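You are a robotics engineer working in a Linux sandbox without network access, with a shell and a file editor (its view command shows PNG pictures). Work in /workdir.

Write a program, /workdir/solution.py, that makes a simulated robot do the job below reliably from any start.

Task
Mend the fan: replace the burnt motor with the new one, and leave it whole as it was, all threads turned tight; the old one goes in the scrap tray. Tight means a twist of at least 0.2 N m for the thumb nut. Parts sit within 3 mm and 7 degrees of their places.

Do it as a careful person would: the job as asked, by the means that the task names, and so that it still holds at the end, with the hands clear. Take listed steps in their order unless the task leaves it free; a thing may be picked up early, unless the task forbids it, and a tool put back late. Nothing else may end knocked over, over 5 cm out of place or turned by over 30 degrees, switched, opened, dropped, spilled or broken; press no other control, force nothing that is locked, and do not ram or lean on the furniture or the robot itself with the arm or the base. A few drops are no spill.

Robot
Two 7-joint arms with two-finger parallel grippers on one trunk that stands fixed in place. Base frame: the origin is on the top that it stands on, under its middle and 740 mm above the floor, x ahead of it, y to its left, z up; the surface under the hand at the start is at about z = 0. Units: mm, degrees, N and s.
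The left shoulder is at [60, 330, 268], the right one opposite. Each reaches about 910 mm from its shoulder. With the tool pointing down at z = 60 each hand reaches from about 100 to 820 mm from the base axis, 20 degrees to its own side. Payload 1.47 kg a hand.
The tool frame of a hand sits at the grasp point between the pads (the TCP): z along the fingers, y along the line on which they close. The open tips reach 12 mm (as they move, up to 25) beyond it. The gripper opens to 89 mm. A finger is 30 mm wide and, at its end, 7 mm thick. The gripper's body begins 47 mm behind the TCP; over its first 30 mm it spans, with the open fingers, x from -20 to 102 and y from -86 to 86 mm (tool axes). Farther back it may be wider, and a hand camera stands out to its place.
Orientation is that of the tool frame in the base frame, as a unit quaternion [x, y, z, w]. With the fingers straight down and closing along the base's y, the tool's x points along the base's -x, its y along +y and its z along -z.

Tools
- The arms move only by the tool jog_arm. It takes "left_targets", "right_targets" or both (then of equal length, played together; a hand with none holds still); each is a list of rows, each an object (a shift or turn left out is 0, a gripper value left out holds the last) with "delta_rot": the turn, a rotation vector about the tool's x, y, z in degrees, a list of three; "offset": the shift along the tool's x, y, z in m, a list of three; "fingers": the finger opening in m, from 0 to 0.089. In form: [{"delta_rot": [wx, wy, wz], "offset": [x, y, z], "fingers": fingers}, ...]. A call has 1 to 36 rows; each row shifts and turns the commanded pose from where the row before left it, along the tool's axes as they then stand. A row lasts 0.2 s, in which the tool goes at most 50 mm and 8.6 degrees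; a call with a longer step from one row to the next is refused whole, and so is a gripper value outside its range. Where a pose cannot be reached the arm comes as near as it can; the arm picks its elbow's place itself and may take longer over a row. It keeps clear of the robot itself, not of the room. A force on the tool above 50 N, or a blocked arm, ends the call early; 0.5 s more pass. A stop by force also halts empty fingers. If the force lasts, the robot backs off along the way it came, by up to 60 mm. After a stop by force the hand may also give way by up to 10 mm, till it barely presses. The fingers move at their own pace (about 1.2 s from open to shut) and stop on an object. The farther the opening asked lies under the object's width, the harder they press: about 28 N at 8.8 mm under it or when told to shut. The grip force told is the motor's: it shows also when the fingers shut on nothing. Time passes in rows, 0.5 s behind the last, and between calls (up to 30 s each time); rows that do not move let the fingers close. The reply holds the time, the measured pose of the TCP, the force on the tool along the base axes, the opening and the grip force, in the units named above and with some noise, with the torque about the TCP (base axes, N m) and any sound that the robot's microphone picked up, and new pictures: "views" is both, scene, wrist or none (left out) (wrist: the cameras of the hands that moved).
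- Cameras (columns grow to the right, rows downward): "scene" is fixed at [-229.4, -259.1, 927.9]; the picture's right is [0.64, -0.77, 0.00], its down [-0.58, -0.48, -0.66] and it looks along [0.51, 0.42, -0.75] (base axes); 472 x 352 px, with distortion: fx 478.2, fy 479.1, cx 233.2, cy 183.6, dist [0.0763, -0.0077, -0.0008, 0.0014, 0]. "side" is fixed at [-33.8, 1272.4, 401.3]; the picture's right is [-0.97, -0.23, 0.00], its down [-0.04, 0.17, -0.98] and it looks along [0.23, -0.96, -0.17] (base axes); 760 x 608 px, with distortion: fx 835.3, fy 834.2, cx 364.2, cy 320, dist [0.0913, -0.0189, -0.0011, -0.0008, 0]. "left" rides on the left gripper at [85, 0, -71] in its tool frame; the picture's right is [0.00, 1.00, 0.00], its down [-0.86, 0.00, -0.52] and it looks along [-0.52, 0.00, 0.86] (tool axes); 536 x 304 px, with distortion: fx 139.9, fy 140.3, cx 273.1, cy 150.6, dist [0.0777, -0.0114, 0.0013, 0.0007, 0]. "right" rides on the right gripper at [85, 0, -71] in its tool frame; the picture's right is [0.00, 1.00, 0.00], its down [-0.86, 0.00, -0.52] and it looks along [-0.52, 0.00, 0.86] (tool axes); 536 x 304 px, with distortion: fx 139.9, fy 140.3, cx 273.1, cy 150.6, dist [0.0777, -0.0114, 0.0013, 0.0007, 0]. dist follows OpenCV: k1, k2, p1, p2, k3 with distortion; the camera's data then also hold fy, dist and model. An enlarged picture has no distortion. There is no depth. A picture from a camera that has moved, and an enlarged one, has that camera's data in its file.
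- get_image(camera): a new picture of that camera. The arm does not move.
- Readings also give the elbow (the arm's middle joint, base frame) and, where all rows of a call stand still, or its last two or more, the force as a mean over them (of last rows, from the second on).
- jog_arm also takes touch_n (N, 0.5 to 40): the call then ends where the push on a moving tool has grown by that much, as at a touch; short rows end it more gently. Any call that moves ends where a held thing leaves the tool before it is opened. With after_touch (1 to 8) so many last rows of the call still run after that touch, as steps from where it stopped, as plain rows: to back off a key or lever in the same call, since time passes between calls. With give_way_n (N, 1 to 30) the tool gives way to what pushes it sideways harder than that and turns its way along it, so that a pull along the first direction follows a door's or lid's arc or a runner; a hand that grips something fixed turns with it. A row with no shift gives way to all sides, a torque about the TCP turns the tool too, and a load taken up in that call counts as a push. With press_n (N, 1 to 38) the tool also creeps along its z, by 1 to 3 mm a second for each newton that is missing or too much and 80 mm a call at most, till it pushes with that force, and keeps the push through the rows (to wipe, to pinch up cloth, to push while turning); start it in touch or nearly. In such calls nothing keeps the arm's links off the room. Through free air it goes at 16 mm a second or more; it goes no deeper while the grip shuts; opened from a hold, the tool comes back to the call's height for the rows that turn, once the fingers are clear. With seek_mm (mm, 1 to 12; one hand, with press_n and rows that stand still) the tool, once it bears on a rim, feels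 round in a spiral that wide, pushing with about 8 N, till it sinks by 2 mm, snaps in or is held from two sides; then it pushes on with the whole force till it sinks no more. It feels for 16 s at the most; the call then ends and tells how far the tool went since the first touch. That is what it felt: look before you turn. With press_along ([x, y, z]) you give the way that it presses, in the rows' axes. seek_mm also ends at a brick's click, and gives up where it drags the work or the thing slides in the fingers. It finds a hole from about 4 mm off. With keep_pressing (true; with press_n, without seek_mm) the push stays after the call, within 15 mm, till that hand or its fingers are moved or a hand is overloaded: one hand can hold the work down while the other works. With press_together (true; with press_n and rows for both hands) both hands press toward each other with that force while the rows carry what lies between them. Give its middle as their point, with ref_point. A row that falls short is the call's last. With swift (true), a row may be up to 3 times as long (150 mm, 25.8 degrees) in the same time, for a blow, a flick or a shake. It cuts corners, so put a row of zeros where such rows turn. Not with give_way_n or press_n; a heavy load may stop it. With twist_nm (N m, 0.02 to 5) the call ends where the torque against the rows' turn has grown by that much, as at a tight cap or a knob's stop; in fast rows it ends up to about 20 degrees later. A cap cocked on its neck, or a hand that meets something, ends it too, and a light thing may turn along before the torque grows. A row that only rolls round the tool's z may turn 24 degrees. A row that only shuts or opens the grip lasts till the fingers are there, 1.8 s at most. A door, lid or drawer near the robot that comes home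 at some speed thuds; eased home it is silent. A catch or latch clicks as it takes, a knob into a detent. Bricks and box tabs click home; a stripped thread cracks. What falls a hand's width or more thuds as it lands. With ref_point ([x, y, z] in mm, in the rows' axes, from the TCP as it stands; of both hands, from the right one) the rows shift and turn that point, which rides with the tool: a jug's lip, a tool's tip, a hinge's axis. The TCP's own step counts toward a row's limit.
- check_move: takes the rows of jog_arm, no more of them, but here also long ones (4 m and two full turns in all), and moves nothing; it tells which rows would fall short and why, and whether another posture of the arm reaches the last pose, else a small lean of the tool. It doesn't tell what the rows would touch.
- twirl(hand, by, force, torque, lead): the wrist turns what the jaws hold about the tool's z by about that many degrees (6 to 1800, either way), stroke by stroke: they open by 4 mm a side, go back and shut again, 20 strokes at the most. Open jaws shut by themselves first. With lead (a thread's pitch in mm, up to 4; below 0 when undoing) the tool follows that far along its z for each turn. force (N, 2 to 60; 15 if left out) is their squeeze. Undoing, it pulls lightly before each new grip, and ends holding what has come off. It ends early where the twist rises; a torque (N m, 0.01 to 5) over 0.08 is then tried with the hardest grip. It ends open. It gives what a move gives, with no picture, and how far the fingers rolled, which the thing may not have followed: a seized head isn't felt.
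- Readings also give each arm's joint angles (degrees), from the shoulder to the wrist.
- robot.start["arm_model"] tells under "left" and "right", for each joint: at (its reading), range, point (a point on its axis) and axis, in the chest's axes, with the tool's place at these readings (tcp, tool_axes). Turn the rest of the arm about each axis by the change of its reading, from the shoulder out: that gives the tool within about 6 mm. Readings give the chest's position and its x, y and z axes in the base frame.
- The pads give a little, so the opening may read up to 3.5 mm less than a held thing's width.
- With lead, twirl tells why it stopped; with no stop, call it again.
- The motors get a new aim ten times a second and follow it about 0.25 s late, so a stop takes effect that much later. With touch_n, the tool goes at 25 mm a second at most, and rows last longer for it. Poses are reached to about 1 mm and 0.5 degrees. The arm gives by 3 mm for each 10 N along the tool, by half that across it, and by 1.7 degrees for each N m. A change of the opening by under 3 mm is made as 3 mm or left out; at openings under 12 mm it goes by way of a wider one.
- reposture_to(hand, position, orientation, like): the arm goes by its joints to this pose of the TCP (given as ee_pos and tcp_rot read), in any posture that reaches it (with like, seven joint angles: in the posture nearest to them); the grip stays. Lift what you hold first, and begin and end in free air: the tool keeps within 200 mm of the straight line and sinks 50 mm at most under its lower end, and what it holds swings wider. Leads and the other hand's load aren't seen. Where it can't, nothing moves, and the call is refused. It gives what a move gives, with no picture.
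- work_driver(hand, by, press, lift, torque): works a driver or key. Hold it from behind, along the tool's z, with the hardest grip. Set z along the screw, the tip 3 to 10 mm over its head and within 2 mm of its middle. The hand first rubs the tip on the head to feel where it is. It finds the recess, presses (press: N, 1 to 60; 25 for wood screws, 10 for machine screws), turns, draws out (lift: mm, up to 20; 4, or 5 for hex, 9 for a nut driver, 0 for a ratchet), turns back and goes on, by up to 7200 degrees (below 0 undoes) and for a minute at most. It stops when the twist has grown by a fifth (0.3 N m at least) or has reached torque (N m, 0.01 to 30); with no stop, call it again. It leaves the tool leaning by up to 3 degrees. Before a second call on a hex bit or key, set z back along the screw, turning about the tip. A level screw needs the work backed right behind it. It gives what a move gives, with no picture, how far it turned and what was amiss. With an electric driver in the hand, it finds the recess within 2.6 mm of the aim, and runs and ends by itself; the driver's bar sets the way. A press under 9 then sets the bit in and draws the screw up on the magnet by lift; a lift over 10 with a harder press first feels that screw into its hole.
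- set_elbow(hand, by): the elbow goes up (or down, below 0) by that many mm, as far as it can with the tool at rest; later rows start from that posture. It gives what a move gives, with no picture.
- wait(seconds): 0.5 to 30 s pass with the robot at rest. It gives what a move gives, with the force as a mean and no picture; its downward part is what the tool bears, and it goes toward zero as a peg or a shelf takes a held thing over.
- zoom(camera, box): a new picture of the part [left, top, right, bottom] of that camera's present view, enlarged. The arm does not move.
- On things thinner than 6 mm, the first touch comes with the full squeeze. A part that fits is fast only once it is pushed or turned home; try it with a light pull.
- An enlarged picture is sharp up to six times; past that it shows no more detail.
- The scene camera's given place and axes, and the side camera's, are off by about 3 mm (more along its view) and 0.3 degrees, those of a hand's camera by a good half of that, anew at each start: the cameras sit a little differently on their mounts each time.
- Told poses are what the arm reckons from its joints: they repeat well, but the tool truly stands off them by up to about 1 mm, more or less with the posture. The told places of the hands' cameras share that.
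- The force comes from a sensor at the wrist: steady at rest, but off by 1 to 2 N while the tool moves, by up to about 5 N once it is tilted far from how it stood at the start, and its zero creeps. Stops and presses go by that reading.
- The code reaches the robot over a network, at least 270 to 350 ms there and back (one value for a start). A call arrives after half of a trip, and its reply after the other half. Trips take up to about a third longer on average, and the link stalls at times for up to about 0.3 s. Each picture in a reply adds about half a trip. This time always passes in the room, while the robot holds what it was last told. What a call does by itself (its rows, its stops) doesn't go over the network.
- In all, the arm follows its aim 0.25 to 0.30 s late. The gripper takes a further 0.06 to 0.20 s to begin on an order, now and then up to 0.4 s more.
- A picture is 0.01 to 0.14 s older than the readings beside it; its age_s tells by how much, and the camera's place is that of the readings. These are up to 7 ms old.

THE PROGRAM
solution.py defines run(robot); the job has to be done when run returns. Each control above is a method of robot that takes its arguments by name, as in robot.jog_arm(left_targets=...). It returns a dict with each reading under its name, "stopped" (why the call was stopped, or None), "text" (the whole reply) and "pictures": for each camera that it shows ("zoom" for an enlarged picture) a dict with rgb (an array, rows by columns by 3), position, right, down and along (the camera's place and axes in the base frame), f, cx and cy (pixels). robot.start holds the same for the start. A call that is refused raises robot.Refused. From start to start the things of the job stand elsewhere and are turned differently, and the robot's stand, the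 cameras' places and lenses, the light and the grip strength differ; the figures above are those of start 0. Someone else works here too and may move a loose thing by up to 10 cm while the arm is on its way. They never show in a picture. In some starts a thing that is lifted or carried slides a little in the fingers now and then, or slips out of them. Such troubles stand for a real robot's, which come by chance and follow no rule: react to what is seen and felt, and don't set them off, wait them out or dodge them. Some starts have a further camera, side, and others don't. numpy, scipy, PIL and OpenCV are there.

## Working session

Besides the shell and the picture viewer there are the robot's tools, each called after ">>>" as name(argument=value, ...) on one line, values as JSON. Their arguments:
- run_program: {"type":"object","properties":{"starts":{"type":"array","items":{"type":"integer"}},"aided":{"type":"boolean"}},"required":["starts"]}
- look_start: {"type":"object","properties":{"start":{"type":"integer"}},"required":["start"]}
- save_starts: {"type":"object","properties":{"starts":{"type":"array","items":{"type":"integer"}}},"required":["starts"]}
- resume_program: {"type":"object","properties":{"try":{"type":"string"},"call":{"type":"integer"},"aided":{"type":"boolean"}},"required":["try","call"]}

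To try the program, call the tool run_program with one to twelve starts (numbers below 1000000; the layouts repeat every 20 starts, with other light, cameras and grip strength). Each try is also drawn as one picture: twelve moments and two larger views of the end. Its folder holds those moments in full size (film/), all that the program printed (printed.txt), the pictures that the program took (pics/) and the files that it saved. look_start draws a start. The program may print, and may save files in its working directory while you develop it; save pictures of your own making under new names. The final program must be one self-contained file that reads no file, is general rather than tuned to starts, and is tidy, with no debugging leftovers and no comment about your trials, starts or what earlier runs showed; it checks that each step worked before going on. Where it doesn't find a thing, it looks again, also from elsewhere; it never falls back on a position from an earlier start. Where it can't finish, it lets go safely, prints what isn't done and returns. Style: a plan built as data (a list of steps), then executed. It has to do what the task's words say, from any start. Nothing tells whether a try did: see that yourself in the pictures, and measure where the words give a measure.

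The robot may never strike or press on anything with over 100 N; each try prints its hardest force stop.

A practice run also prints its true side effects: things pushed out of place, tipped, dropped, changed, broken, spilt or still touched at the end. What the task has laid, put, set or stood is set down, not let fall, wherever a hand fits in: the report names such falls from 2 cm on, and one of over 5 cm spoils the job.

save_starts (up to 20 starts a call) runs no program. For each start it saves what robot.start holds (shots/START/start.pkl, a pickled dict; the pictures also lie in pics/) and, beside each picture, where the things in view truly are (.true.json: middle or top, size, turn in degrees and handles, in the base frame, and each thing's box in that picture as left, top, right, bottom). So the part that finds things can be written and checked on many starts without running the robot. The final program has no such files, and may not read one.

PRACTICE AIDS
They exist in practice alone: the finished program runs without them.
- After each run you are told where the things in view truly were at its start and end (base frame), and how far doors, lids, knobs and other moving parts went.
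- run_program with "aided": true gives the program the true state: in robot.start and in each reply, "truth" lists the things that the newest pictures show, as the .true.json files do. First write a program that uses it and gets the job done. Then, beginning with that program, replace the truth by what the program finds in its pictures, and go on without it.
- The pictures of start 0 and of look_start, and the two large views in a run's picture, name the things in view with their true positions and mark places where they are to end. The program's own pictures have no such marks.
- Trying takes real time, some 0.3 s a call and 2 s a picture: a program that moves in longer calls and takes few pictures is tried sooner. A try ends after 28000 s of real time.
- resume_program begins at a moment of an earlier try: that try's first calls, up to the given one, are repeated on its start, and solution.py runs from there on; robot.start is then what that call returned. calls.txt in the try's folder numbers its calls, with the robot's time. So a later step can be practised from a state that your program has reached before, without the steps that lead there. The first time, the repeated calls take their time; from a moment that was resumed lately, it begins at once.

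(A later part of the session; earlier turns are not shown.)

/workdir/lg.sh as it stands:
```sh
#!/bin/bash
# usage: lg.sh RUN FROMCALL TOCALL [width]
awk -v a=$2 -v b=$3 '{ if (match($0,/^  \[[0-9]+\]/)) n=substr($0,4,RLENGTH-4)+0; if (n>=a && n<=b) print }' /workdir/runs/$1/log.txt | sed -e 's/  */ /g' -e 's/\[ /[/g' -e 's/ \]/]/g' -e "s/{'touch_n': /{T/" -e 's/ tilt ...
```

View /workdir/pics/m.png

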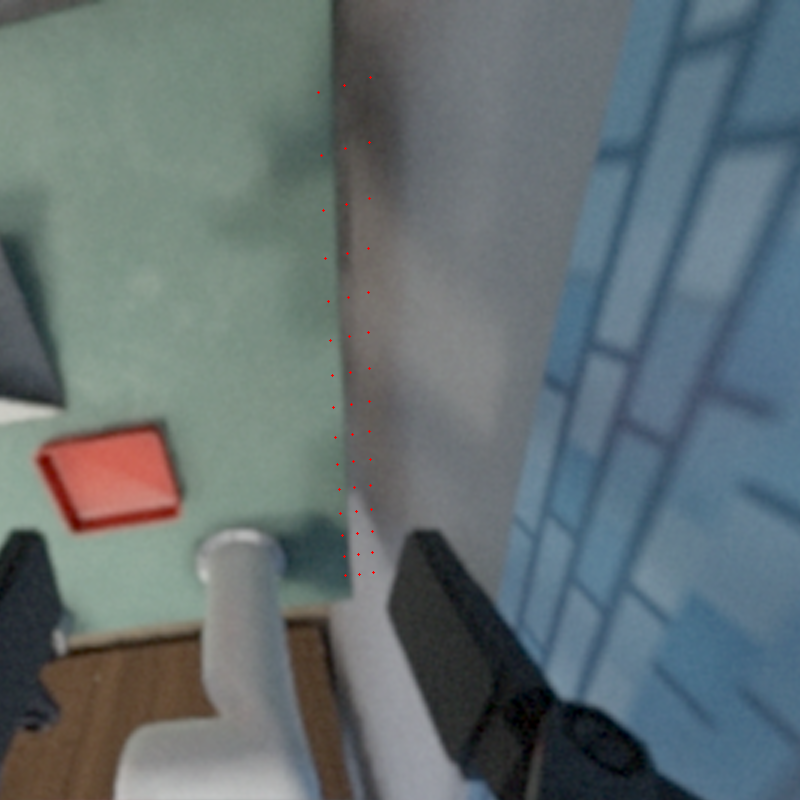

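```bash
cd /workdir && for s in 0 9 18 16; do echo START $s; grep -B1 "twir" runs/021_start$s/log.txt | grep -v "^--" | sed -e 's/  */ /g' -e "s/{'by': \(-*[0-9]*\).*}/\1/" -e 's/ w=.* j=/ j=/' -e 's/the twist at the wrist rose to the torque asked for/TORQUE/' -e 's/it has come off its thread and is still held/OFF/' -e 's/fingers rolled/rolled/' -e 's/, which the.*//' | cut -c1-215 | head -$((s==0?16:s==9?14:6)); done
```

```text
START 0
 [116] t=216 r jog_1 p=[180.5 57.4 82.9] y120 l0.2 F=[-0.2 -0.1 0. ] j=[ 66 2 6 141 -1 37 -47] 
 [117] t=292 r twir -1800 p=[179.9 56.9 84.5] y-140 l0.4 F=[ 0. -0.4 0.1] j=[ 42 2 31 142 -2 36 -146] rolled: -821.0 | strokes: 7
 [118] t=354 r twir -1800 p=[180.2 56.5 86. ] y-129 l0.6 F=[-0.1 -0.2 -0.2] j=[ 36 2 36 141 -1 37 -158] rolled: -730.0 | strokes: 5
 [119] t=432 r twir -1800 p=[179.8 57.3 88.6] y-139 l1.0 F=[-0.1 0. -0.2] j=[ 33 2 40 140 -2 39 -146] rolled: -890.0 | strokes: 6
 [120] t=450 r twir -1800 p=[179.5 56.5 93.5] y-130 l1.1 F=[-0.2 0. -0.6] j=[ 33 1 40 140 -2 40 -156] OFF rolled: -190.0 | strokes: 2 | stopped: it has come off its thread and is still held
 [139] t=483 r jog_1 p=[180.3 165.2 83.2] y60 l0.2 F=[-0.3 -0.1 0.2] j=[ 74 19 2 119 -1 42 17] 
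 [140] t=551 r twir -1800 p=[179.3 164.6 85.7] y-90 l0.6 F=[ 0.1 -0.3 -0.2] j=[ 23 32 58 117 -36 50 -169] rolled: -930.0 | strokes: 6
 [141] t=614 r twir -1800 p=[178.9 164.2 87.8] y-90 l0.5 F=[-0.1 0. 0.1] j=[ 20 36 62 116 -40 53 -166] rolled: -720.0 | strokes: 5
 [142] t=686 r twir -1800 p=[178.1 164.2 91.2] y169 l0.7 F=[-0.1 0. -0.2] j=[ 33 25 46 117 -24 48 -76] rolled: -621.0 | strokes: 6
 [143] t=726 r twir -1800 p=[178.2 163.5 96.6] y-90 l0.9 F=[ 0. -0.3 -0.5] j=[ 18 36 65 115 -40 56 -166] OFF rolled: -282.0 | strokes: 6 | stopped: it has come off its thread and is still held
 [401] t=1201 r jog_2 [0.0368] p=[177.3 55.5 87.9] y60 l3.3 F=[ 0. 0. -0.1] j=[ 66 3 7 139 0 42 13] 
 [402] t=1267 r twir 1800 p=[176.4 56.1 84.6] y-81 l3.2 F=[-0.1 -0.2 -0.3] j=[ 48 4 25 139 -2 41 156] rolled: 1040.0 | strokes: 7
 [403] t=1331 r twir 1800 p=[176.2 55.3 81.9] y-81 l3.2 F=[-0.1 0. -0.2] j=[ 44 4 29 139 -2 41 156] rolled: 900.0 | strokes: 6
 [404] t=1369 r twir 1800 p=[176.2 54.9 79. ] y67 l3.2 F=[ 0.1 0.2 -0.2] j=[ 36 5 37 139 -4 40 8] TORQUE rolled: 252.0 | strokes: 4 | stopped: the twist at the wrist rose to the torque asked for
 [438] t=1420 r jog_2 [0.0368] p=[192.3 162.3 88.9] y51 l2.3 F=[ 0.2 -0.1 -0.4] j=[ 70 20 5 116 -2 47 25] 
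 [439] t=1486 r twir 1800 p=[193. 162.9 86.3] y-89 l2.9 F=[-0.2 0. -0.3] j=[ 73 20 2 115 0 48 164] rolled: 1040.0 | strokes: 7
START 9
 [100] t=180 l jog_1 p=[179.1 10.3 82.8] y-61 l0.3 F=[0.4 0.3 0.1] j=[ 67 -9 3 154 1 35 8] 
 [101] t=246 l twir -1800 p=[179. 8.8 84.4] y90 l0.3 F=[ 0.5 0.3 -0.2] j=[ 29 -12 42 153 14 36 149] rolled: -870.0 | strokes: 6
 [102] t=309 l twir -1800 p=[178.9 8.8 86.5] y130 l0.8 F=[ 0.6 0.1 -0.4] j=[ 6 -23 67 153 34 41 175] rolled: -760.0 | strokes: 5
 [103] t=355 l twir -1800 p=[177.4 9.2 95.2] y131 l1.1 F=[ 0.2 0.1 -1.1] j=[ 4 -28 68 152 38 45 172] OFF rolled: -540.0 | strokes: 4 | stopped: it has come off its thread and is still held
 [126] t=398 r jog_1 p=[179.9 118.1 82.8] y59 l0.2 F=[ 0.3 -0.3 0.3] j=[ 64 12 11 129 -4 40 18] 
 [127] t=473 r twir -1800 p=[180.2 117.8 85.2] y-120 l0.6 F=[ 0. -0.4 0.2] j=[ 24 18 52 129 -21 42 -150] rolled: -901.0 | strokes: 7
 [128] t=548 r twir -1800 p=[180.1 117. 89.3] y-89 l0.9 F=[ 0.2 -0.3 -0.1] j=[ 12 25 65 127 -30 46 -174] rolled: -930.0 | strokes: 6
 [129] t=580 r twir -1800 p=[180.9 117.4 95.7] y-89 l0.7 F=[ 0.1 -0.1 -0.5] j=[ 6 31 72 126 -38 51 -169] OFF rolled: -360.0 | strokes: 3 | stopped: it has come off its thread and is still held
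 [600] t=1357 l jog_2 [0.0368] p=[179.6 10.5 88.4] y30 l0.2 F=[ 1.6 0.2 -0.6] j=[ 65 -10 5 154 1 36 98] 
 [601] t=1424 l twir 1800 p=[179.5 10.7 85.1] y129 l0.8 F=[ 1.4 0.2 -0.4] j=[ 64 -10 5 155 2 35 -163] rolled: 1160.0 | strokes: 7
 [602] t=1488 l twir 1800 p=[178.6 10.4 82.9] y139 l0.4 F=[ 1.5 0.3 -0.5] j=[ 58 -9 12 154 4 35 -154] rolled: 890.0 | strokes: 6
 [603] t=1515 l twir 1800 p=[178.6 11.1 82.3] y-151 l0.5 F=[ 1.6 0.1 -0.6] j=[ 50 -10 20 154 6 35 -87] TORQUE rolled: 154.0 | strokes: 3 | stopped: the twist at the wrist rose to the torque asked for
START 18
 [98] t=168 l jog_1 p=[180. -44. 83.] y-60 l0.2 F=[ 0. -0.3 -1. ] j=[ 72 0 0 144 0 36 12] 
 [99] t=242 l twir -1800 p=[180.2 -43. 85.4] y80 l0.7 F=[ 0. 0. -0.5] j=[ 46 0 26 143 0 38 152] rolled: -861.0 | strokes: 7
 [100] t=318 l twir -1800 p=[178.9 -44. 88.2] y80 l0.4 F=[ 0.4 0.2 -0.8] j=[ 38 -1 34 144 1 38 152] rolled: -900.0 | strokes: 6
 [101] t=390 l twir -1800 p=[180.1 -44.6 89.7] y-62 l0.5 F=[ 0.2 0.1 -0.5] j=[ 37 -1 35 143 1 38 9] rolled: -639.0 | strokes: 6
 [102] t=426 l twir -1800 p=[179.9 -43.8 89.5] y-79 l0.5 F=[ 0.1 0.1 -0.2] j=[ 37 -1 35 143 1 38 -8] it turns too hard, or the strokes slip, at about 0.45 N m rolled: -144.0 | strokes: 5 | stopped: it turns too hard
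 [110] t=440 l jog_1 p=[179.7 -43.8 82.7] y60 l0.1 F=[ 0. 0. -0.5] j=[ 67 0 6 144 0 36 132] 
START 16
 [99] t=177 r jog_1 p=[178.8 57.6 83. ] y120 l0.1 F=[-0.1 -0.1 -0.1] j=[ 66 2 6 142 0 36 -46] 
 [100] t=252 r twir -1800 p=[179.7 57.4 85. ] y-130 l0.4 F=[0.1 0.1 0. ] j=[ 42 2 31 142 -1 36 -156] rolled: -831.0 | strokes: 7
 [101] t=328 r twir -1800 p=[179.1 57.5 87.5] y-131 l0.6 F=[0. 0.4 0.1] j=[ 35 2 38 141 -2 38 -155] rolled: -900.0 | strokes: 6
 [102] t=374 r twir -1800 p=[179.6 58.2 94. ] y-131 l0.8 F=[-0.1 0.4 -0.5] j=[ 33 1 40 140 -2 39 -154] OFF rolled: -540.0 | strokes: 4 | stopped: it has come off its thread and is still held
 [121] t=404 r jog_1 p=[178.9 165.3 83. ] y60 l0.3 F=[0.1 0.4 0.1] j=[ 73 19 4 118 -2 43 18] 
 [122] t=473 r twir -1800 p=[179.5 165. 85.3] y-90 l1.1 F=[0.3 0.3 0. ] j=[ 22 33 58 117 -36 50 -169] rolled: -930.0 | strokes: 6
```

```bash
cd /workdir && grep -n "^==" runs/021_start0/log.txt | sed -n '11,20p' | cut -c1-60 | tr '\n' ';'; ./lg.sh 021_start0 226 250 175
```

```text
213:== scrap ['burnt motor'] call 201 real 1371 cpu 17;233:== put_in ['new motor'] call 222 real 1426 cpu 21;268:== put_in ['grommet'] call 256 real 1498 cpu 23;362:== put_in ['bridge'] call 349 real 1776 cpu 27;385:== screw_on ['first nut'] call 372 real 1824 cpu 29;423:== screw_on ['second nut'] call 409 real 2155 cpu 31;459:== put_in ['wheel'] call 445 real 2508 cpu 33;483:== snap_on ['guard'] call 469 real 2552 cpu 34;518:== clear_hands [] call 504 real 2631 cpu 37; [226] t=885 r jog_3 p=[321.6 281.7 125.6] y106 l0.2 F=[0.1 -0.1 -0.1] w=57.7 g=0.0 j=[66 45 2 69 -2 66 -38] 
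 fit confirm #227 new motor s=0.86 like=0.82 [318.9 294.6 0.] y-74.2 d=[0.6 -0.4 0.] [0. 0. -0.3] ERR [1.8 -0.8 0.] -0.2
 [229] t=887 r jog_1 p=[322.7 281.5 114.1] y106 l0.2 F=[-0.2 -0.2 -0.1] w=57.7 g=0.0 j=[66 46 2 70 -2 65 -38] 
 [230] t=888 r jog_1 p=[322.9 281.3 112.7] y106 l0.3 F=[0.1 0. -0.4] w=57.7 g=0.1 j=[65 46 2 69 -2 66 -38] 
 [231] t=893 r jog_19 {T6} p=[322.6 281.1 38.5] y106 l0.3 F=[0.1 -0.2 -0.2] w=57.7 g=0.1 j=[65 52 2 72 -2 57 -38] 
 [232] t=894 r jog_1 p=[322.6 281.1 38.7] y106 l0.3 F=[0.1 -0.3 -0.3] w=57.7 g=0.1 j=[65 52 2 72 -2 57 -38] 
 [233] t=896 r jog_2 [0.0] p=[322.3 281. 38.7] y106 l0.3 F=[0.3 0.3 -0.2] w=46.0 g=28.0 j=[65 52 2 72 -2 57 -38] 
 [234] t=898 r jog_5 {T12} p=[322.5 280.6 49.8] y106 l0.3 F=[0.1 -0.1 -3.3] w=46.0 g=27.0 j=[65 50 2 72 -2 58 -38] 
 [235] t=901 r jog_8 p=[322.6 280.7 205.] y106 l0.2 F=[-0.1 -0.1 -3.3] w=46.0 g=27.9 j=[64 43 4 59 -3 78 -38] 
 [236] t=904 r repo {'LIKE': [73, 0, 0, 121, 0, 59, -107]} p=[193.1 110.1 205.3] y-180 l0.2 F=[0.2 -0.1 -3.5] w=46.0 g=27.4 j=[68 0 5 122 0 59 -107] 
 fit confirm #237 frame s=0.97 like=0.63 [179.3 110.4 0.] y0.4 d=[-0.3 0.4 0.] [-0. -0. -0.] ERR [1.3 0.4 0.] 0.4
 fit check_grip #238 new motor s=0.83 like=0.24 [181.5 111.5 167.2] y0.7 l0.4 d=[-2.3 1.4 -0.1] [0.1 -0.2 0.2] ERR [2.5 0.5 0.2] 0.7
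 fit check_grip #238 new motor s=0.71 like=0.20 [177.8 111.4 166.5] y-0.5 l7.4 d=[1.3 1.3 0.6] [-0.1 7.5 -0.9] ERR [-1.2 0.4 -0.5] -0.5
 [240] t=907 r jog_4 p=[191.5 108.7 67.2] y-180 l0.1 F=[-0.3 -0.2 -3.2] w=46.0 g=27.3 j=[71 13 2 131 -1 37 -106] 
 [241] t=908 r jog_1 p=[190.7 109.8 65.4] y-180 l0.7 F=[0.2 -0.1 -3.] w=46.0 g=27.8 j=[71 13 3 130 0 37 -107] 
 [242] t=910 r jog_1 p=[191.4 108.6 66.1] y180 l0.1 F=[-0.2 -0.1 -3.2] w=46.0 g=27.6 j=[71 13 2 131 -1 37 -106] 
 [243] t=913 r jog_13 {T4} p=[191.6 109.1 49.] y180 l0.0 F=[0.7 0.1 -3.4] w=46.0 g=28.1 j=[71 15 3 131 -1 34 -106] @12 TOUCH 
 [244] t=916 r jog_5 {T12} p=[191.4 108.4 60.7] y180 l0.1 F=[0.3 -0.1 -3.4] w=46.0 g=27.7 j=[70 14 3 131 -1 36 -106] 
 [245] t=918 r jog_8 p=[190.7 107.9 204.4] y180 l0.2 F=[0.1 -0.3 -3.3] w=46.0 g=27.5 j=[69 -1 5 122 0 59 -107] 
 fit confirm #246 frame s=0.96 like=0.61 [178.3 110.2 0.] y0.2 d=[-1. -0.2 0.] [-0. -0. -0.2] ERR [0.3 1.2 0.] 0.2
 fit check_grip #247 new motor s=0.85 like=0.22 [177.6 109.4 166.4] y-0.3 d=[1.3 0. 0.] [-0. 0.1 -0.3] ERR [1.6 1.4 1.4] -0.3
 fit check_grip #247 new motor s=0.89 like=0.21 [176.8 109.4 166.9] y-0.5 l0.6 d=[2.2 0.1 -0.6] [0.3 0.6 -0.4] ERR [0.8 1.4 1.9] -0.5
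 [249] t=922 r jog_4 p=[191.4 108.5 65.1] y-180 l0.1 F=[0. -0.3 -3.3] w=46.0 g=27.6 j=[67 13 6 131 -2 36 -106] 
 [250] t=923 r jog_1 p=[191.5 108.2 66.1] y-180 l0.0 F=[0.2 -0.3 -3.1] w=46.0 g=27.5 j=[67 13 6 131 -2 36 -106] 
```

```bash
cd /workdir && cat build.sh && wc -l src/* dev/* && cat src/a_geometry.py src/b_shapes.py
```

```text
#!/bin/bash
# usage: build.sh [final | STEPS]
cd /workdir
cat src/[a-f]_*.py > solution.py
if [ "$1" != final ]; then [ -n "$1" ] && echo "STEPS = $1" >> solution.py; cat dev/harness.py >> solution.py; fi
python -m pyflakes solution.py 2>/dev/null | head; python -c "compile(open('solution.py').read(),'s','exec')"
   186 src/a_geometry.py
   128 src/b_shapes.py
   210 src/c_vision.py
   237 src/d_arm.py
   194 src/e_room.py
   511 src/f_job.py
    19 dev/at.py
    30 dev/base.py
    26 dev/d1.py
    20 dev/d2.py
    24 dev/d3.py
    90 dev/dims.py
    89 dev/dry.py
     1 dev/dryall.sh
    22 dev/e1.py
    33 dev/e10.py
    37 dev/e11.py
    17 dev/e12.py
    33 dev/e13.py
    17 dev/e2.py
    15 dev/e3.py
    13 dev/e4.py
    17 dev/e5.py
    25 dev/e6.py
     5 dev/e7.py
    22 dev/e8.py
    19 dev/e9.py
    21 dev/exp.sh
    77 dev/harness.py
    17 dev/hold0.py
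    59 dev/kin0.py
   143 dev/lib0.py
     1 dev/model16.py
    26 dev/ortho.py
    28 dev/p1.py
    37 dev/pm.py
     3 dev/sub.py
     8 dev/t1.py
    13 dev/t10.py
    17 dev/t2.py
    13 dev/t3.py
    12 dev/t4.py
    11 dev/t5.py
    10 dev/t6.py
     9 dev/t7.py
    18 dev/t8.py
    11 dev/t9.py
    25 dev/x1.py
  2599 total
"""Mend the fan: take it apart, swap the burnt motor for the new one and build it up again.

Everything is found with the hand cameras, by matching simple solid models of the parts to the
pictures.  Lengths are in mm, angles in degrees and forces in N; poses are in the base frame
unless said otherwise.  The job itself is the list PLAN at the end of this file.
"""
from dataclasses import dataclass
from functools import lru_cache
from itertools import islice, product
from operator import itemgetter

import cv2
import numpy as np
from scipy.ndimage import distance_transform_edt, maximum_filter1d
from scipy.spatial.transform import Rotation


# ------------------------------------------------------------------------------------ geometry

def wrap(angle, period=360.0):
    return (angle + period / 2) % period - period / 2


def unit(vectors):
    return vectors / np.maximum(np.linalg.norm(vectors, axis=-1, keepdims=True), 1e-9)


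def ramp(value, low, high):
    return np.clip((value - low) / (high - low), 0, 1)


def spin(*rotation_vector):
    return Rotation.from_rotvec(rotation_vector, degrees=True).as_matrix()


class Pose:
    """A place t and a turn R.  Multiplying chains two poses; calling one moves points."""

    def __init__(self, t=(0, 0, 0), R=np.eye(3)):
        self.t, self.R = np.array(t, float), R

    def __mul__(self, other):
        return Pose(self(other.t), self.R @ other.R)

    def __call__(self, points):
        return np.asarray(points, float) @ self.R.T + self.t

    @property
    def inverse(self):
        return Pose(-self.t @ self.R, self.R.T)

    @property
    def yaw(self):
        return np.degrees(np.arctan2(self.R[1, 0] - self.R[0, 1], self.R[0, 0] + self.R[1, 1]))

    @property
    def lean(self):
        return np.degrees(np.arccos(np.clip(self.R[2, 2], -1, 1)))

    def shifted(self, shift):
        return Pose(self.t + shift, self.R)

    def raised(self, height):
        return self.shifted([0, 0, height])

    def at_height(self, z):
        return self.raised(z - self.t[2])

    def turn_to(self, other):
        """The rotation vector, in this pose's own axes, that turns it like the other."""
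        return Rotation.from_matrix(self.R.T @ other.R).as_rotvec(degrees=True)

    def towards(self, other, share):
        return Pose(self.t + share * (other.t - self.t), self.R @ spin(*share * self.turn_to(other)))


def upright(x=0.0, y=0.0, z=0.0, yaw=0.0):
    return Pose([x, y, z], spin(0, 0, yaw))


def hand_down(point, yaw, tilt=0.0):
    """A tool pose with the fingers down and the camera on the side that yaw points to.

    A positive tilt leans the hand away from the camera's side, so that the camera rises.
    """
    return Pose(point, spin(0, 0, yaw) @ np.diag([1.0, -1, -1]) @ spin(0, tilt, 0))


def circle(radius, z, x=0.0, y=0.0, count=24):
    angles = np.linspace(0, 2 * np.pi, count + 1)
    return np.stack([x + radius * np.cos(angles), y + radius * np.sin(angles), z + 0 * angles], 1)


def rectangle(x0, x1, y0, y1, z):
    return np.array([[x0, y0, z], [x1, y0, z], [x1, y1, z], [x0, y1, z], [x0, y0, z]], float)


def along(line, spacing):
    """Evenly spread points on a line of corners, and the line's direction at each."""
    line = np.asarray(line, float)
    steps = np.diff(line, axis=0)
    run = np.r_[0, np.cumsum(np.linalg.norm(steps, axis=1))]
    count = int(run[-1] / spacing + 0.77)
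    at = (np.arange(count) + 0.5) * run[-1] / max(count, 1)
    piece = np.searchsorted(run, at) - 1
    directions = unit(steps[piece])
    return line[piece] + directions * (at - run[piece])[:, None], directions


def dots(line, spacing):
    return along(line, spacing)[0]


def around(points, count):
    """The points repeated count times round the z axis."""
    return [upright(yaw=360 * k / count)(points) for k in range(count)]


class Shape:
    """A body made of upright cylinders (x, y, radius, z0, z1) and boxes (x0, x1, y0, y1, z0, z1).

    Further edges come as lines of corners, and thin rods as (line, radius).  Colours names
    points at which a picture should show a colour.  The body looks the same again after a
    turn by period about its z axis.
    """

    def __init__(self, cylinders=(), boxes=(), lines=(), rods=(), colours=None, period=360, spacing=3.0):
        self.cylinders = np.array(cylinders, float).reshape(-1, 5)
        self.boxes = np.array(boxes, float).reshape(-1, 3, 2)
        self.colours = {name: np.vstack(points) for name, points in (colours or {}).items()}
        self.period = period
        lines, rods = list(lines), list(rods)
        for x, y, radius, z0, z1 in cylinders:
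            lines += [circle(radius, z, x, y, 60) for z in (z0, z1)]
            rods.append(([[x, y, z0], [x, y, z1]], radius))
        for x0, x1, y0, y1, z0, z1 in boxes:
            lines += [rectangle(x0, x1, y0, y1, z) for z in (z0, z1)]
            lines += [[[x, y, z0], [x, y, z1]] for x in (x0, x1) for y in (y0, y1)]
        edges = [(line, 0) for line in lines] + [(line, side * radius) for line, radius in rods for side in (-1, 1)]
        samples = [(*along(line, spacing), offset) for line, offset in edges]
        self.points = np.vstack([points for points, _, _ in samples])
        self.tangents = np.vstack([tangents for _, tangents, _ in samples])
        self.offsets = np.hstack([np.full(len(points), offset) for points, _, offset in samples])
        self.low, self.high = self.points.min(0), self.points.max(0)
        self.middle = (self.low + self.high) / 2
        self.size = np.linalg.norm(self.points - self.middle, axis=1).max()
        self.radius = np.linalg.norm(self.points[:, :2], axis=1).max()

    def outline(self, eye):
        """The edge points as they lie when seen from eye."""
        return self.points + self.offsets[:, None] * unit(np.cross(self.tangents, eye - self.points))

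    def hides(self, points, eye, skin=0.25):
        """Which points cannot be seen from eye, because the body is in the way."""
        start, ray = points[:, None], (eye - points)[:, None] + 1e-7
        ends = (self.boxes + [skin, -skin] - start[..., None]) / ray[..., None]
        boxed = np.maximum(ends.min(-1).max(-1), 0) < np.minimum(ends.max(-1).min(-1), 1)
        ends = (self.cylinders[:, 3:] + [skin, -skin] - start[..., 2:]) / ray[..., 2:]
        off, flat = start[..., :2] - self.cylinders[:, :2], ray[..., :2]
        speed = (flat ** 2).sum(-1)
        nearest = -(off * flat).sum(-1) / speed
        half = np.sqrt(np.maximum(0, nearest ** 2 - ((off ** 2).sum(-1) - (self.cylinders[:, 2] - skin) ** 2) / speed))
        enter = np.maximum(np.maximum(nearest - half, ends.min(-1)), 0)
        leave = np.minimum(np.minimum(nearest + half, ends.max(-1)), 1)
        return boxed.any(1) | (enter < leave).any(1)

    def distance(self, points):
        """How far each of the points is from the body."""
        at = points[..., None, :]
        outside = np.maximum(0, np.maximum(self.boxes[..., 0] - at, at - self.boxes[..., 1]))
        across = np.linalg.norm(at[..., :2] - self.cylinders[:, :2], axis=-1) - self.cylinders[:, 2]
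        beyond = np.maximum(self.cylinders[:, 3] - at[..., 2], at[..., 2] - self.cylinders[:, 4])
        return np.minimum(np.linalg.norm(outside, axis=-1).min(-1, initial=np.inf),
                          np.hypot(np.maximum(across, 0), np.maximum(beyond, 0)).min(-1, initial=np.inf))


def gap(movers, obstacles, enough=25.0):
    """The least distance between two lists of (shape, pose), told only up to enough."""
    least = enough
    for pair in product(movers, obstacles):
        for (solid, place), (other, other_place) in (pair, pair[::-1]):
            if np.linalg.norm(place(solid.middle) - other_place(other.middle)) < solid.size + other.size + least:
                points = (place.inverse * other_place)(other.points)
                near = ((points > solid.low - least) & (points < solid.high + least)).all(1)
                least = solid.distance(points[near]).min(initial=least)
    return least


# -------------------------------------------------------------------------------------- shapes
# Each shape has its origin under its axis.  The motor's coil lies towards x, in the fan too.

CORNERS = list(product((-70, 70), repeat=2))
STUDS = (-54, 54)
BLADE = [(9.2, 1.8, 15.1), (24.5, 5.4, 15.1), (42.2, 12.2, 15.5), (50.9, 10.7, 15.5), (55.2, 1.5, 15.2),
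         (54.4, -9.6, 8.1), (51.3, -19.5, 2.1), (44.2, -27.4, 1.4), (34.5, -27.3, 1.2), (18.8, -15.9, 1.0),
         (6.9, -6.4, 0.9)]

FRAME = Shape(
    cylinders=[(x, y, *part) for x, y in CORNERS for part in ((5.35, 6, 98), (3, 98, 105))]
    + [(0, y, *part) for y in STUDS for part in ((5.8, 6, 49), (3, 49, 65))] + [(0, 0, 13, 6, 12)],
    boxes=[(-83.8, 83.8, -83.8, 83.8, 0, 5.6)],
    colours={"solid": [dots(rectangle(-79, 79, -79, 79, 6), 20), circle(35, 6, count=6)],
             "mat": [dots(rectangle(-91, 91, -91, 91, 6), 23)]},
    period=90, spacing=4)
GUARD = Shape(
    cylinders=[(x, y, 7.35, 0, 12.1) for x, y in CORNERS] + [(0, 0, 15.9, 8.9, 24.6)],
    rods=[(circle(radius, 10.6, count=60), 1.3) for radius in (28, 41, 54, 67)]
    + [(spoke, 2.55) for spoke in around([[12, 12, 10.6], [64, 64, 10.6]], 4)],
    colours={"solid": [circle(4, 12, x, y, 4) for x, y in CORNERS] + [circle(12, 24, count=8)],
             "mat": [circle(84, 12, count=4), circle(47, 12, count=4)] + around([[84, 56, 12], [56, 84, 12]], 4)},
    period=90, spacing=4)
WHEEL = Shape(
    cylinders=[(0, 0, 8.95, 0, 29.4)], lines=around(BLADE, 5),
    colours={"solid": around([[22, -5, 9], [40, 6, 9], [50, 0, 9], [47, -16, 9], [37, -19, 9]], 5),
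             "mat": around([[42, 22, 9], [62, 0, 9], [59, -17, 9]], 5)},
    period=72, spacing=2.5)
NUT = Shape(
    cylinders=[(0, 0, 12.45, 6.4, 16.5)], lines=[circle(3.3, 16.5), circle(1, 0)],
    colours={"brass": [circle(9, 16, count=10)], "mat": [circle(17, 16, count=10)]},
    period=1, spacing=1.5)
BRIDGE = Shape(
    boxes=[(-16.7, 16.7, -65.6, 65.6, 9.9, 12.5), (-16.7, -15.3, -59, 59, 0, 9.9), (15.3, 16.7, -59, 59, 0, 9.9)],
    lines=[circle(10.4, 12.5)] + [circle(3.65, 12.5, 0, y) for y in STUDS],
    colours={"solid": [dots(rectangle(-13, 13, -62, 62, 12), 13)], "mat": [dots(rectangle(-22, 22, -71, 71, 12), 15)]},
    period=180, spacing=2.5)
GROMMET = Shape(
    cylinders=[(0, 0, 12.3, 0, 10.2), (0, 0, 9.5, 10.2, 14.8)], lines=[circle(7.5, 14.8)],
    colours={"dark": [circle(10, 10, count=10)], "mat": [circle(17, 10, count=10)]},
    period=1, spacing=1.5)
BURNT_MOTOR, NEW_MOTOR = (Shape(
    cylinders=[(0, 0, 10.85, 23.9, 30.2), (0, 0, 7, 30.2, 37.3), (0, 0, 1.9, 37.3, 81.3)],
    boxes=[(-21.4, 42.4, -23, 23, 9.8, 23.9), (23.9, 47.9, -15.9, 15.9, 1, 34.4)],
    colours={coil: [dots(rectangle(27, 45, -12, 12, 34), 8)], "solid": [dots(rectangle(-17, 20, -19, 19, 24), 12)],
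             "mat": [dots(rectangle(-28, 58, -30, 30, 24), 15)]},
    spacing=2.5) for coil in ("dark", "blue"))
TRAY = Shape(
    boxes=[(x - 1.1, x + 1.1, -69, 69, 0, 33) for x in (-63, 63)] + [(-62, 62, -73, 73, 0, 3.5)]
    + [(-58, 58, y - 1.1, y + 1.1, 0, 33) for y in (-73.5, 73.5)],
    colours={"red": [dots(rectangle(-58, 58, -68, 68, 33), 18)], "mat": [dots(rectangle(-72, 72, -82, 82, 33), 20)]},
    period=180, spacing=6)
LEAFLET = Shape(
    boxes=[(0.575 * z - 97, 97, -212, 212, z, z + 22) for z in range(0, 264, 22)],
    colours={"solid": [dots([[-91, -205, 10], [-91, 205, 10]], 25)]
             + [[[0.575 * z - 97, y, z] for y in (-203, 203)] for z in (10, 60, 60, 120, 120)],
             "mat": [dots([[-105, -205, 0], [-105, 205, 0]], 25)]
             + [[[0.575 * z - 97, y, z] for y in (-222, 222)] for z in (10, 60, 60, 120, 120)]},
    spacing=25)
COLUMNS = Shape(cylinders=[(60, y, *part) for y in (-330, 330) for part in ((65, 0, 20), (48, 20, 330))], spacing=20)
MAST = Shape(
    cylinders=[(0, 0, 52, 0, 70)],
    boxes=[(-40, 75, -32, 32, 65, 115)] + [(-z / 4 - 20, 45 - z / 4, -25, 25, z, z + 100) for z in range(110, 800, 100)],
    spacing=20)


@lru_cache(maxsize=None)
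def gripper(opening):
    """The fingers and the gripper's body, in the tool frame."""
    tip = np.interp(opening, [0, 24, 50, 70, 89], [24, 25, 22.8, 18.5, 12.2])
    finger = [(15.5, 7, tip - 8, tip), (15.5, 13, -18, tip - 8), (8, 24, -30, -12), (8, 52, -50, -28)]
    return Shape(boxes=[(-24, 37, -51, 51, -150, -47)]
                 + [(-half, half, *sorted((side * opening / 2, side * (opening / 2 + thick))), z0, z1)
                    for half, thick, z0, z1 in finger for side in (-1, 1)], spacing=8)


WRIST = Shape(cylinders=[(0, 0, 52, -300, -150)], boxes=[(76, 108, -14, 14, -98, -63), (37, 92, -10, 10, -150, -85)],
              spacing=15)


@dataclass
class Handling:
    """How a part is held and fitted."""
    width: float                # of the part between the fingers
    tips: tuple                 # where the finger tips go, as (x, z) on the part
    lead: float                 # how far above its seat it can first meet the fan
    turns: tuple = tuple(range(0, 360, 30))     # the yaws that the hand may have on the part
    tilts: tuple = (0,)
    squeeze: float = 0.0        # the opening asked when gripping

    @property
    def opening(self):
        return self.width + 12

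    def grips(self):
        """The poses that the part may have in the tool frame."""
        back = Pose([0, 0, -gripper(round(self.width)).high[2]])
        return [(hand_down([self.tips[0], 0, self.tips[1]], turn, tilt) * back).inverse
                for turn in self.turns for tilt in self.tilts]


@dataclass(eq=False)
class Thing:
    name: str
    shape: Shape
    handling: Handling = None
    seat: Pose = None           # its place in the fan, in the frame's axes
    pose: Pose = None
    place: str = "table"        # or "fan", "hand", "tray" or "lost"
    tight: bool = False         # the fan has to be held down to get it off


def list_things():
    motor = Handling(46, (14, 15), 10, turns=(0, 180), tilts=(0, -20, 20))
    nut = Handling(24.8, (0, 6), 14)
    things = [
        Thing("frame", FRAME), Thing("tray", TRAY), Thing("leaflet", LEAFLET),
        Thing("new motor", NEW_MOTOR, motor, upright(z=6)),
        Thing("burnt motor", BURNT_MOTOR, motor, upright(z=6), place="fan"),
        Thing("grommet", GROMMET, Handling(24.8, (0, 2), 50, squeeze=19), upright(z=38), place="fan"),
        Thing("bridge", BRIDGE, Handling(34, (0, 5), 48, turns=(-90, 90)), upright(z=40), place="fan"),
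        Thing("first nut", NUT, nut, upright(0, STUDS[0], 52), place="fan"),
        Thing("second nut", NUT, nut, upright(0, STUDS[1], 52), place="fan"),
        Thing("wheel", WHEEL, Handling(18, (0, 19.5), 19), upright(z=70), place="fan"),
        Thing("guard", GUARD, Handling(32, (0, 14), 9), upright(z=98), place="fan", tight=True)]
    return {thing.name: thing for thing in things}
```

```bash
cd /workdir && cat src/c_vision.py
```

```text
# -------------------------------------------------------------------------------------- vision

class View:
    """A picture with its camera.  Mount corrects the camera's told place (mm) and turn (degrees)."""

    def __init__(self, picture, mount=np.zeros(6), fingers=()):
        self.told = Pose(picture["position"], np.array([picture[k] for k in ("right", "down", "along")], float).T)
        self.focal = np.array([picture["f"], picture.get("fy") or picture["f"]])
        self.centre = np.array([picture["cx"], picture["cy"]])
        self.distortion = picture.get("dist")
        self.rgb = np.asarray(picture["rgb"], np.float32)
        self.fingers = list(fingers)
        self.remount(mount)
        smooth = cv2.GaussianBlur(np.sqrt(self.rgb + 6), (0, 0), 0.9)
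        self.slopes = [cv2.Sobel(smooth, -1, 1, 0) / 8, cv2.Sobel(smooth, -1, 0, 1) / 8]
        self.grain = max(0.04, float(np.median(np.linalg.norm(self.slopes[0], axis=2))))

    def remount(self, mount):
        self.camera = self.told * Pose(mount[:3], spin(*mount[3:]))
        self.eye = self.camera.t

    def project(self, points):
        local = self.camera.inverse(points)
        depth = np.maximum(local[..., 2], 1.0)
        x, y = local[..., 0] / depth, local[..., 1] / depth
        if self.distortion is not None:
            k1, k2, p1, p2 = self.distortion[:4]
            r2 = np.minimum(x * x + y * y, 5.0)
            gain = 1 + k1 * r2 + k2 * r2 * r2
            x, y = (x * gain + 2 * p1 * x * y + p2 * (r2 + 2 * x * x),
                    y * gain + 2 * p2 * x * y + p1 * (r2 + 2 * y * y))
        return np.stack([x, y], -1) * self.focal + self.centre

    def shows(self, pixels):
        return ((pixels > 2) & (pixels < np.array(self.rgb.shape[1::-1]) - 3)).all(-1)

    @staticmethod
    def sample(image, pixels, outside=0.0):
        return cv2.remap(image, pixels.astype(np.float32), None, cv2.INTER_LINEAR, borderValue=outside)

    @lru_cache(maxsize=12)
    def colour(self, name):
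        """How surely each pixel has the named colour, from 0 to 1; shadows hardly change it."""
        r, g, b = np.log(cv2.GaussianBlur(self.rgb, (0, 0), 0.8) + 8).transpose(2, 0, 1)
        mat = ramp(2 * g - r - b, 0.12, 0.22) * ramp(g - r, 0.0, 0.08)
        if name == "dark":
            return (1 - mat) * ramp(np.percentile(g, 70) - g, 0.5, 0.9).astype(np.float32)
        return {"mat": mat,
                "blue": ramp(b - r, 0.2, 0.45) * ramp(b - g, 0.06, 0.2),
                "red": ramp(r - g, 0.6, 1.0),
                "brass": ramp(np.minimum(r, g) - b, 0.2, 0.45) * ramp(g - r, -0.6, -0.4)}[name]

    def edges(self, shape, pose, others=()):
        """The visible edge points of a shape, their pixels, their normals in the picture, and
        by how many pixels each edge moves along its normal for a mm along each base axis."""
        points, tangents = pose(shape.outline(pose.inverse(self.eye))), shape.tangents @ pose.R.T
        pixels = self.project(points)
        seen = self.shows(pixels)
        for body, place in [(shape, pose), *others, *self.fingers]:
            seen[seen] = ~body.hides(place.inverse(points[seen]), place.inverse(self.eye))
        points, pixels = points[seen], pixels[seen]
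        normals = unit(self.project(points + 0.1 * tangents[seen]) - pixels)[:, ::-1] * [1, -1]
        gains = [((self.project(points + 0.1 * axis) - pixels) * normals).sum(1) * 10 for axis in np.eye(3)]
        return points, pixels, normals, np.stack(gains, 1)

    def profiles(self, pixels, normals, reach):
        """The strength, from 0 to 1, of edges with these normals, up to reach pixels to each side."""
        if not len(pixels):
            return np.zeros((0, 2 * reach + 1))
        track = pixels[:, None] + np.arange(-reach, reach + 1)[:, None] * normals[:, None]
        by_x, by_y = (self.sample(slope, track) for slope in self.slopes)
        nx, ny = normals[:, 0, None, None], normals[:, 1, None, None]
        strength = np.linalg.norm(by_x * nx + by_y * ny, axis=2) - 0.5 * np.linalg.norm(by_y * nx - by_x * ny, axis=2)
        strength = np.maximum(0, strength - self.grain)
        return strength / (strength + 0.25 + 2 * self.grain)

    def nearest_edges(self, pixels, normals, reach=4):
        """How far along its normal the likeliest edge lies from each pixel, and its weight."""
        profiles = self.profiles(pixels, normals, reach + 1)
        before, here, after = profiles[:, :-2], profiles[:, 1:-1], profiles[:, 2:]
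        offsets = np.arange(-reach, reach + 1) + (after - before) / np.maximum(4 * here - 2 * (before + after), 1e-6)
        weights = np.where((here > before) & (here >= after), here ** 2 / (1 + (offsets / (reach / 3)) ** 2) ** 2, 0)
        best = np.arange(len(pixels)), weights.argmax(1)
        return np.clip(offsets[best], -reach, reach), weights[best]


def moved(pose, change, pivot):
    """The pose shifted by change[:3] and turned about pivot by change[3:], both in base axes."""
    turn = spin(*change[3:])
    return Pose(pivot + change[:3] + turn @ (pose.t - pivot), turn @ pose.R)


def leverage(points, gains, pivot):
    """Pixels of edge movement for each mm of shift and each degree of turn about pivot."""
    return np.hstack([gains, np.radians(np.cross(points - pivot, gains))])


def fit(view, shape, guess, play, others=(), axes=np.eye(3)):
    """Lay a shape on the picture's edges.  Play is how far it may shift along and turn about the
    given axes from the guess.  Returns its pose and how well the edges agree, from 0 to 1."""
    pose, pivot = guess, guess(shape.middle)
    scale = np.kron(np.eye(2), axes) * play
    trials = np.random.default_rng(0).uniform(-1, 1, (2500, 6))
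    trials[0] = state = np.zeros(6)
    for spread in (1, 0.5, 0.2):
        points, pixels, normals, gains = view.edges(shape, pose, others)
        if len(points) < 12:
            return guess, 0.0
        shifts = spread * trials @ (leverage(points, gains, pivot) @ scale).T
        reach = int(min(np.abs(shifts).max(), 90)) + 1
        profiles = maximum_filter1d(view.profiles(pixels, normals, reach), 1 + 2 * int(shifts.std() / 6), axis=1)
        hits = profiles[np.arange(len(points)), np.clip(np.rint(shifts).astype(int), -reach, reach) + reach]
        scores = hits.mean(1) * (1 - 0.04 * ((state + spread * trials) ** 2)[:, np.nonzero(play)[0]].mean(1))
        state = state + spread * trials[scores.argmax()]
        pose = moved(guess, scale @ state, pivot)
    for reach in (6, 5, 4, 4, 3, 3):
        points, pixels, normals, gains = view.edges(shape, pose, others)
        offsets, weights = view.nearest_edges(pixels, normals, reach)
        rows = leverage(points, gains, pivot) @ scale
        weighted = rows.T * weights * 60 / max(len(points), 60)
        state = state + np.linalg.solve(weighted @ rows + np.eye(6), weighted @ offsets - state)
        pose = moved(guess, scale @ state, pivot)
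    return pose, agreement(view, shape, pose, others)


def agreement(view, shape, pose, others=()):
    """The share of a shape's visible edges that the picture has in the same place."""
    _, pixels, normals, _ = view.edges(shape, pose, others)
    return float(np.sum(ramp(view.nearest_edges(pixels, normals)[1], 0.02, 0.1)) / max(len(pixels), 20))


def likeness(view, shape, pose):
    """How well a picture has the colours of a shape that stands on the bare mat, from 0 to 1."""
    score = 1.0
    for name, points in shape.colours.items():
        found = view.sample(view.colour("mat" if name == "solid" else name), view.project(pose(points))[None]).mean()
        score *= 1 - found if name == "solid" else found
    return float(score)


def calibrate(views, shape, pose):
    """Work out a hand camera's mount from views of one thing that stands on the table.
    Returns the mount and the thing's pose."""
    doubt = np.array([2, 2, 2, 0.2, 0.2, 0.2, 50, 50, 0.3, 0.05, 0.05, 20])
    starts = [fit(view, shape, pose, [5, 5, 0, 0, 0, 2])[0] for view in views]
    state = np.zeros(12)
    for round_ in range(10):
        normal, pull = np.eye(12), -state
        place = moved(pose, (doubt * state)[6:], pose.t)
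        for view, start in zip(views, starts):
            matched = start if round_ == 0 else place
            points, pixels, normals, gains = view.edges(shape, matched)
            offsets, weights = view.nearest_edges(pixels, normals)
            offsets = offsets + ((points - place(matched.inverse(points))) * gains).sum(1)
            by_camera = -leverage(points, gains, view.eye) @ np.kron(np.eye(2), view.camera.R)
            rows = np.hstack([by_camera, leverage(points, gains, pose.t)]) * doubt
            weighted = rows.T * weights * 100 / max(len(points), 100)
            normal, pull = normal + weighted @ rows, pull + weighted @ offsets
        state = state + np.linalg.solve(normal, pull)
        for view in views:
            view.remount((doubt * state)[:6])
    return (doubt * state)[:6], moved(pose, (doubt * state)[6:], pose.t)


class Chart:
    """The colours that some views show, laid out on a grid over the table at any height."""

    def __init__(self, views, low, high, cell):
        self.views, self.low, self.cell, self.layers = views, np.array(low, float), cell, {}
        axes = [np.arange(a, b, cell) for a, b in zip(low, high)]
        self.grid = np.stack(np.meshgrid(*axes, indexing="ij"), -1)

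    def layer(self, name, z):
        """Bare mat counts where any view shows it, behind or under a cell; 'solid' is where
        none shows it behind.  Unseen cells are 0."""
        if (name, z) not in self.layers:
            points = np.dstack([self.grid, np.full(self.grid.shape[:2], z)])
            colour = "mat" if name == "solid" else name
            found = np.max([v.sample(v.colour(colour), v.project(points), -1.0) for v in self.views], 0)
            found = np.where(found < 0, 0, 1 - found if name == "solid" else found)
            self.layers[name, z] = np.maximum(found, self.layer(name, 0)) if name == "mat" and z else found
        return self.layers[name, z]

    def lookup(self, layer, points):
        cells = np.clip(np.rint((points[:, :2] - self.low) / self.cell).astype(int), 0, np.array(layer.shape) - 1)
        return layer[tuple(cells.T)]

    def search(self, shape, z=0.0, count=3):
        """The likeliest poses of a shape that stands upright at height z, as (score, pose)."""
        margin = int(max(np.abs(p[:, :2]).max() for p in shape.colours.values()) * 1.5 / self.cell) + 1
        rows, columns = self.grid.shape[:2]
        padded = {(name, h): np.pad(self.layer(name, z + h), margin)
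                  for name, points in shape.colours.items() for h in set(points[:, 2])}
        best, best_yaw = np.zeros((2, rows, columns))
        for yaw in np.arange(0, shape.period, max(3.0, np.degrees(1.5 * self.cell / shape.radius))):
            score = 1.0
            for name, points in shape.colours.items():
                cells = margin + np.rint(upright(yaw=yaw)(points)[:, :2] / self.cell).astype(int)
                score = score * sum(padded[name, h][i:i + rows, j:j + columns]
                                    for (i, j), h in zip(cells, points[:, 2])) / len(points)
            best_yaw[score > best] = yaw
            best = np.maximum(best, score)
        best, found = cv2.GaussianBlur(best, (0, 0), 1.0), []
        for _ in range(count):
            cell = np.unravel_index(best.argmax(), best.shape)
            found.append((float(best[cell]), upright(*self.grid[cell], z, best_yaw[cell])))
            best[np.linalg.norm(self.grid - self.grid[cell], axis=2) < shape.radius] = 0
        return found
```

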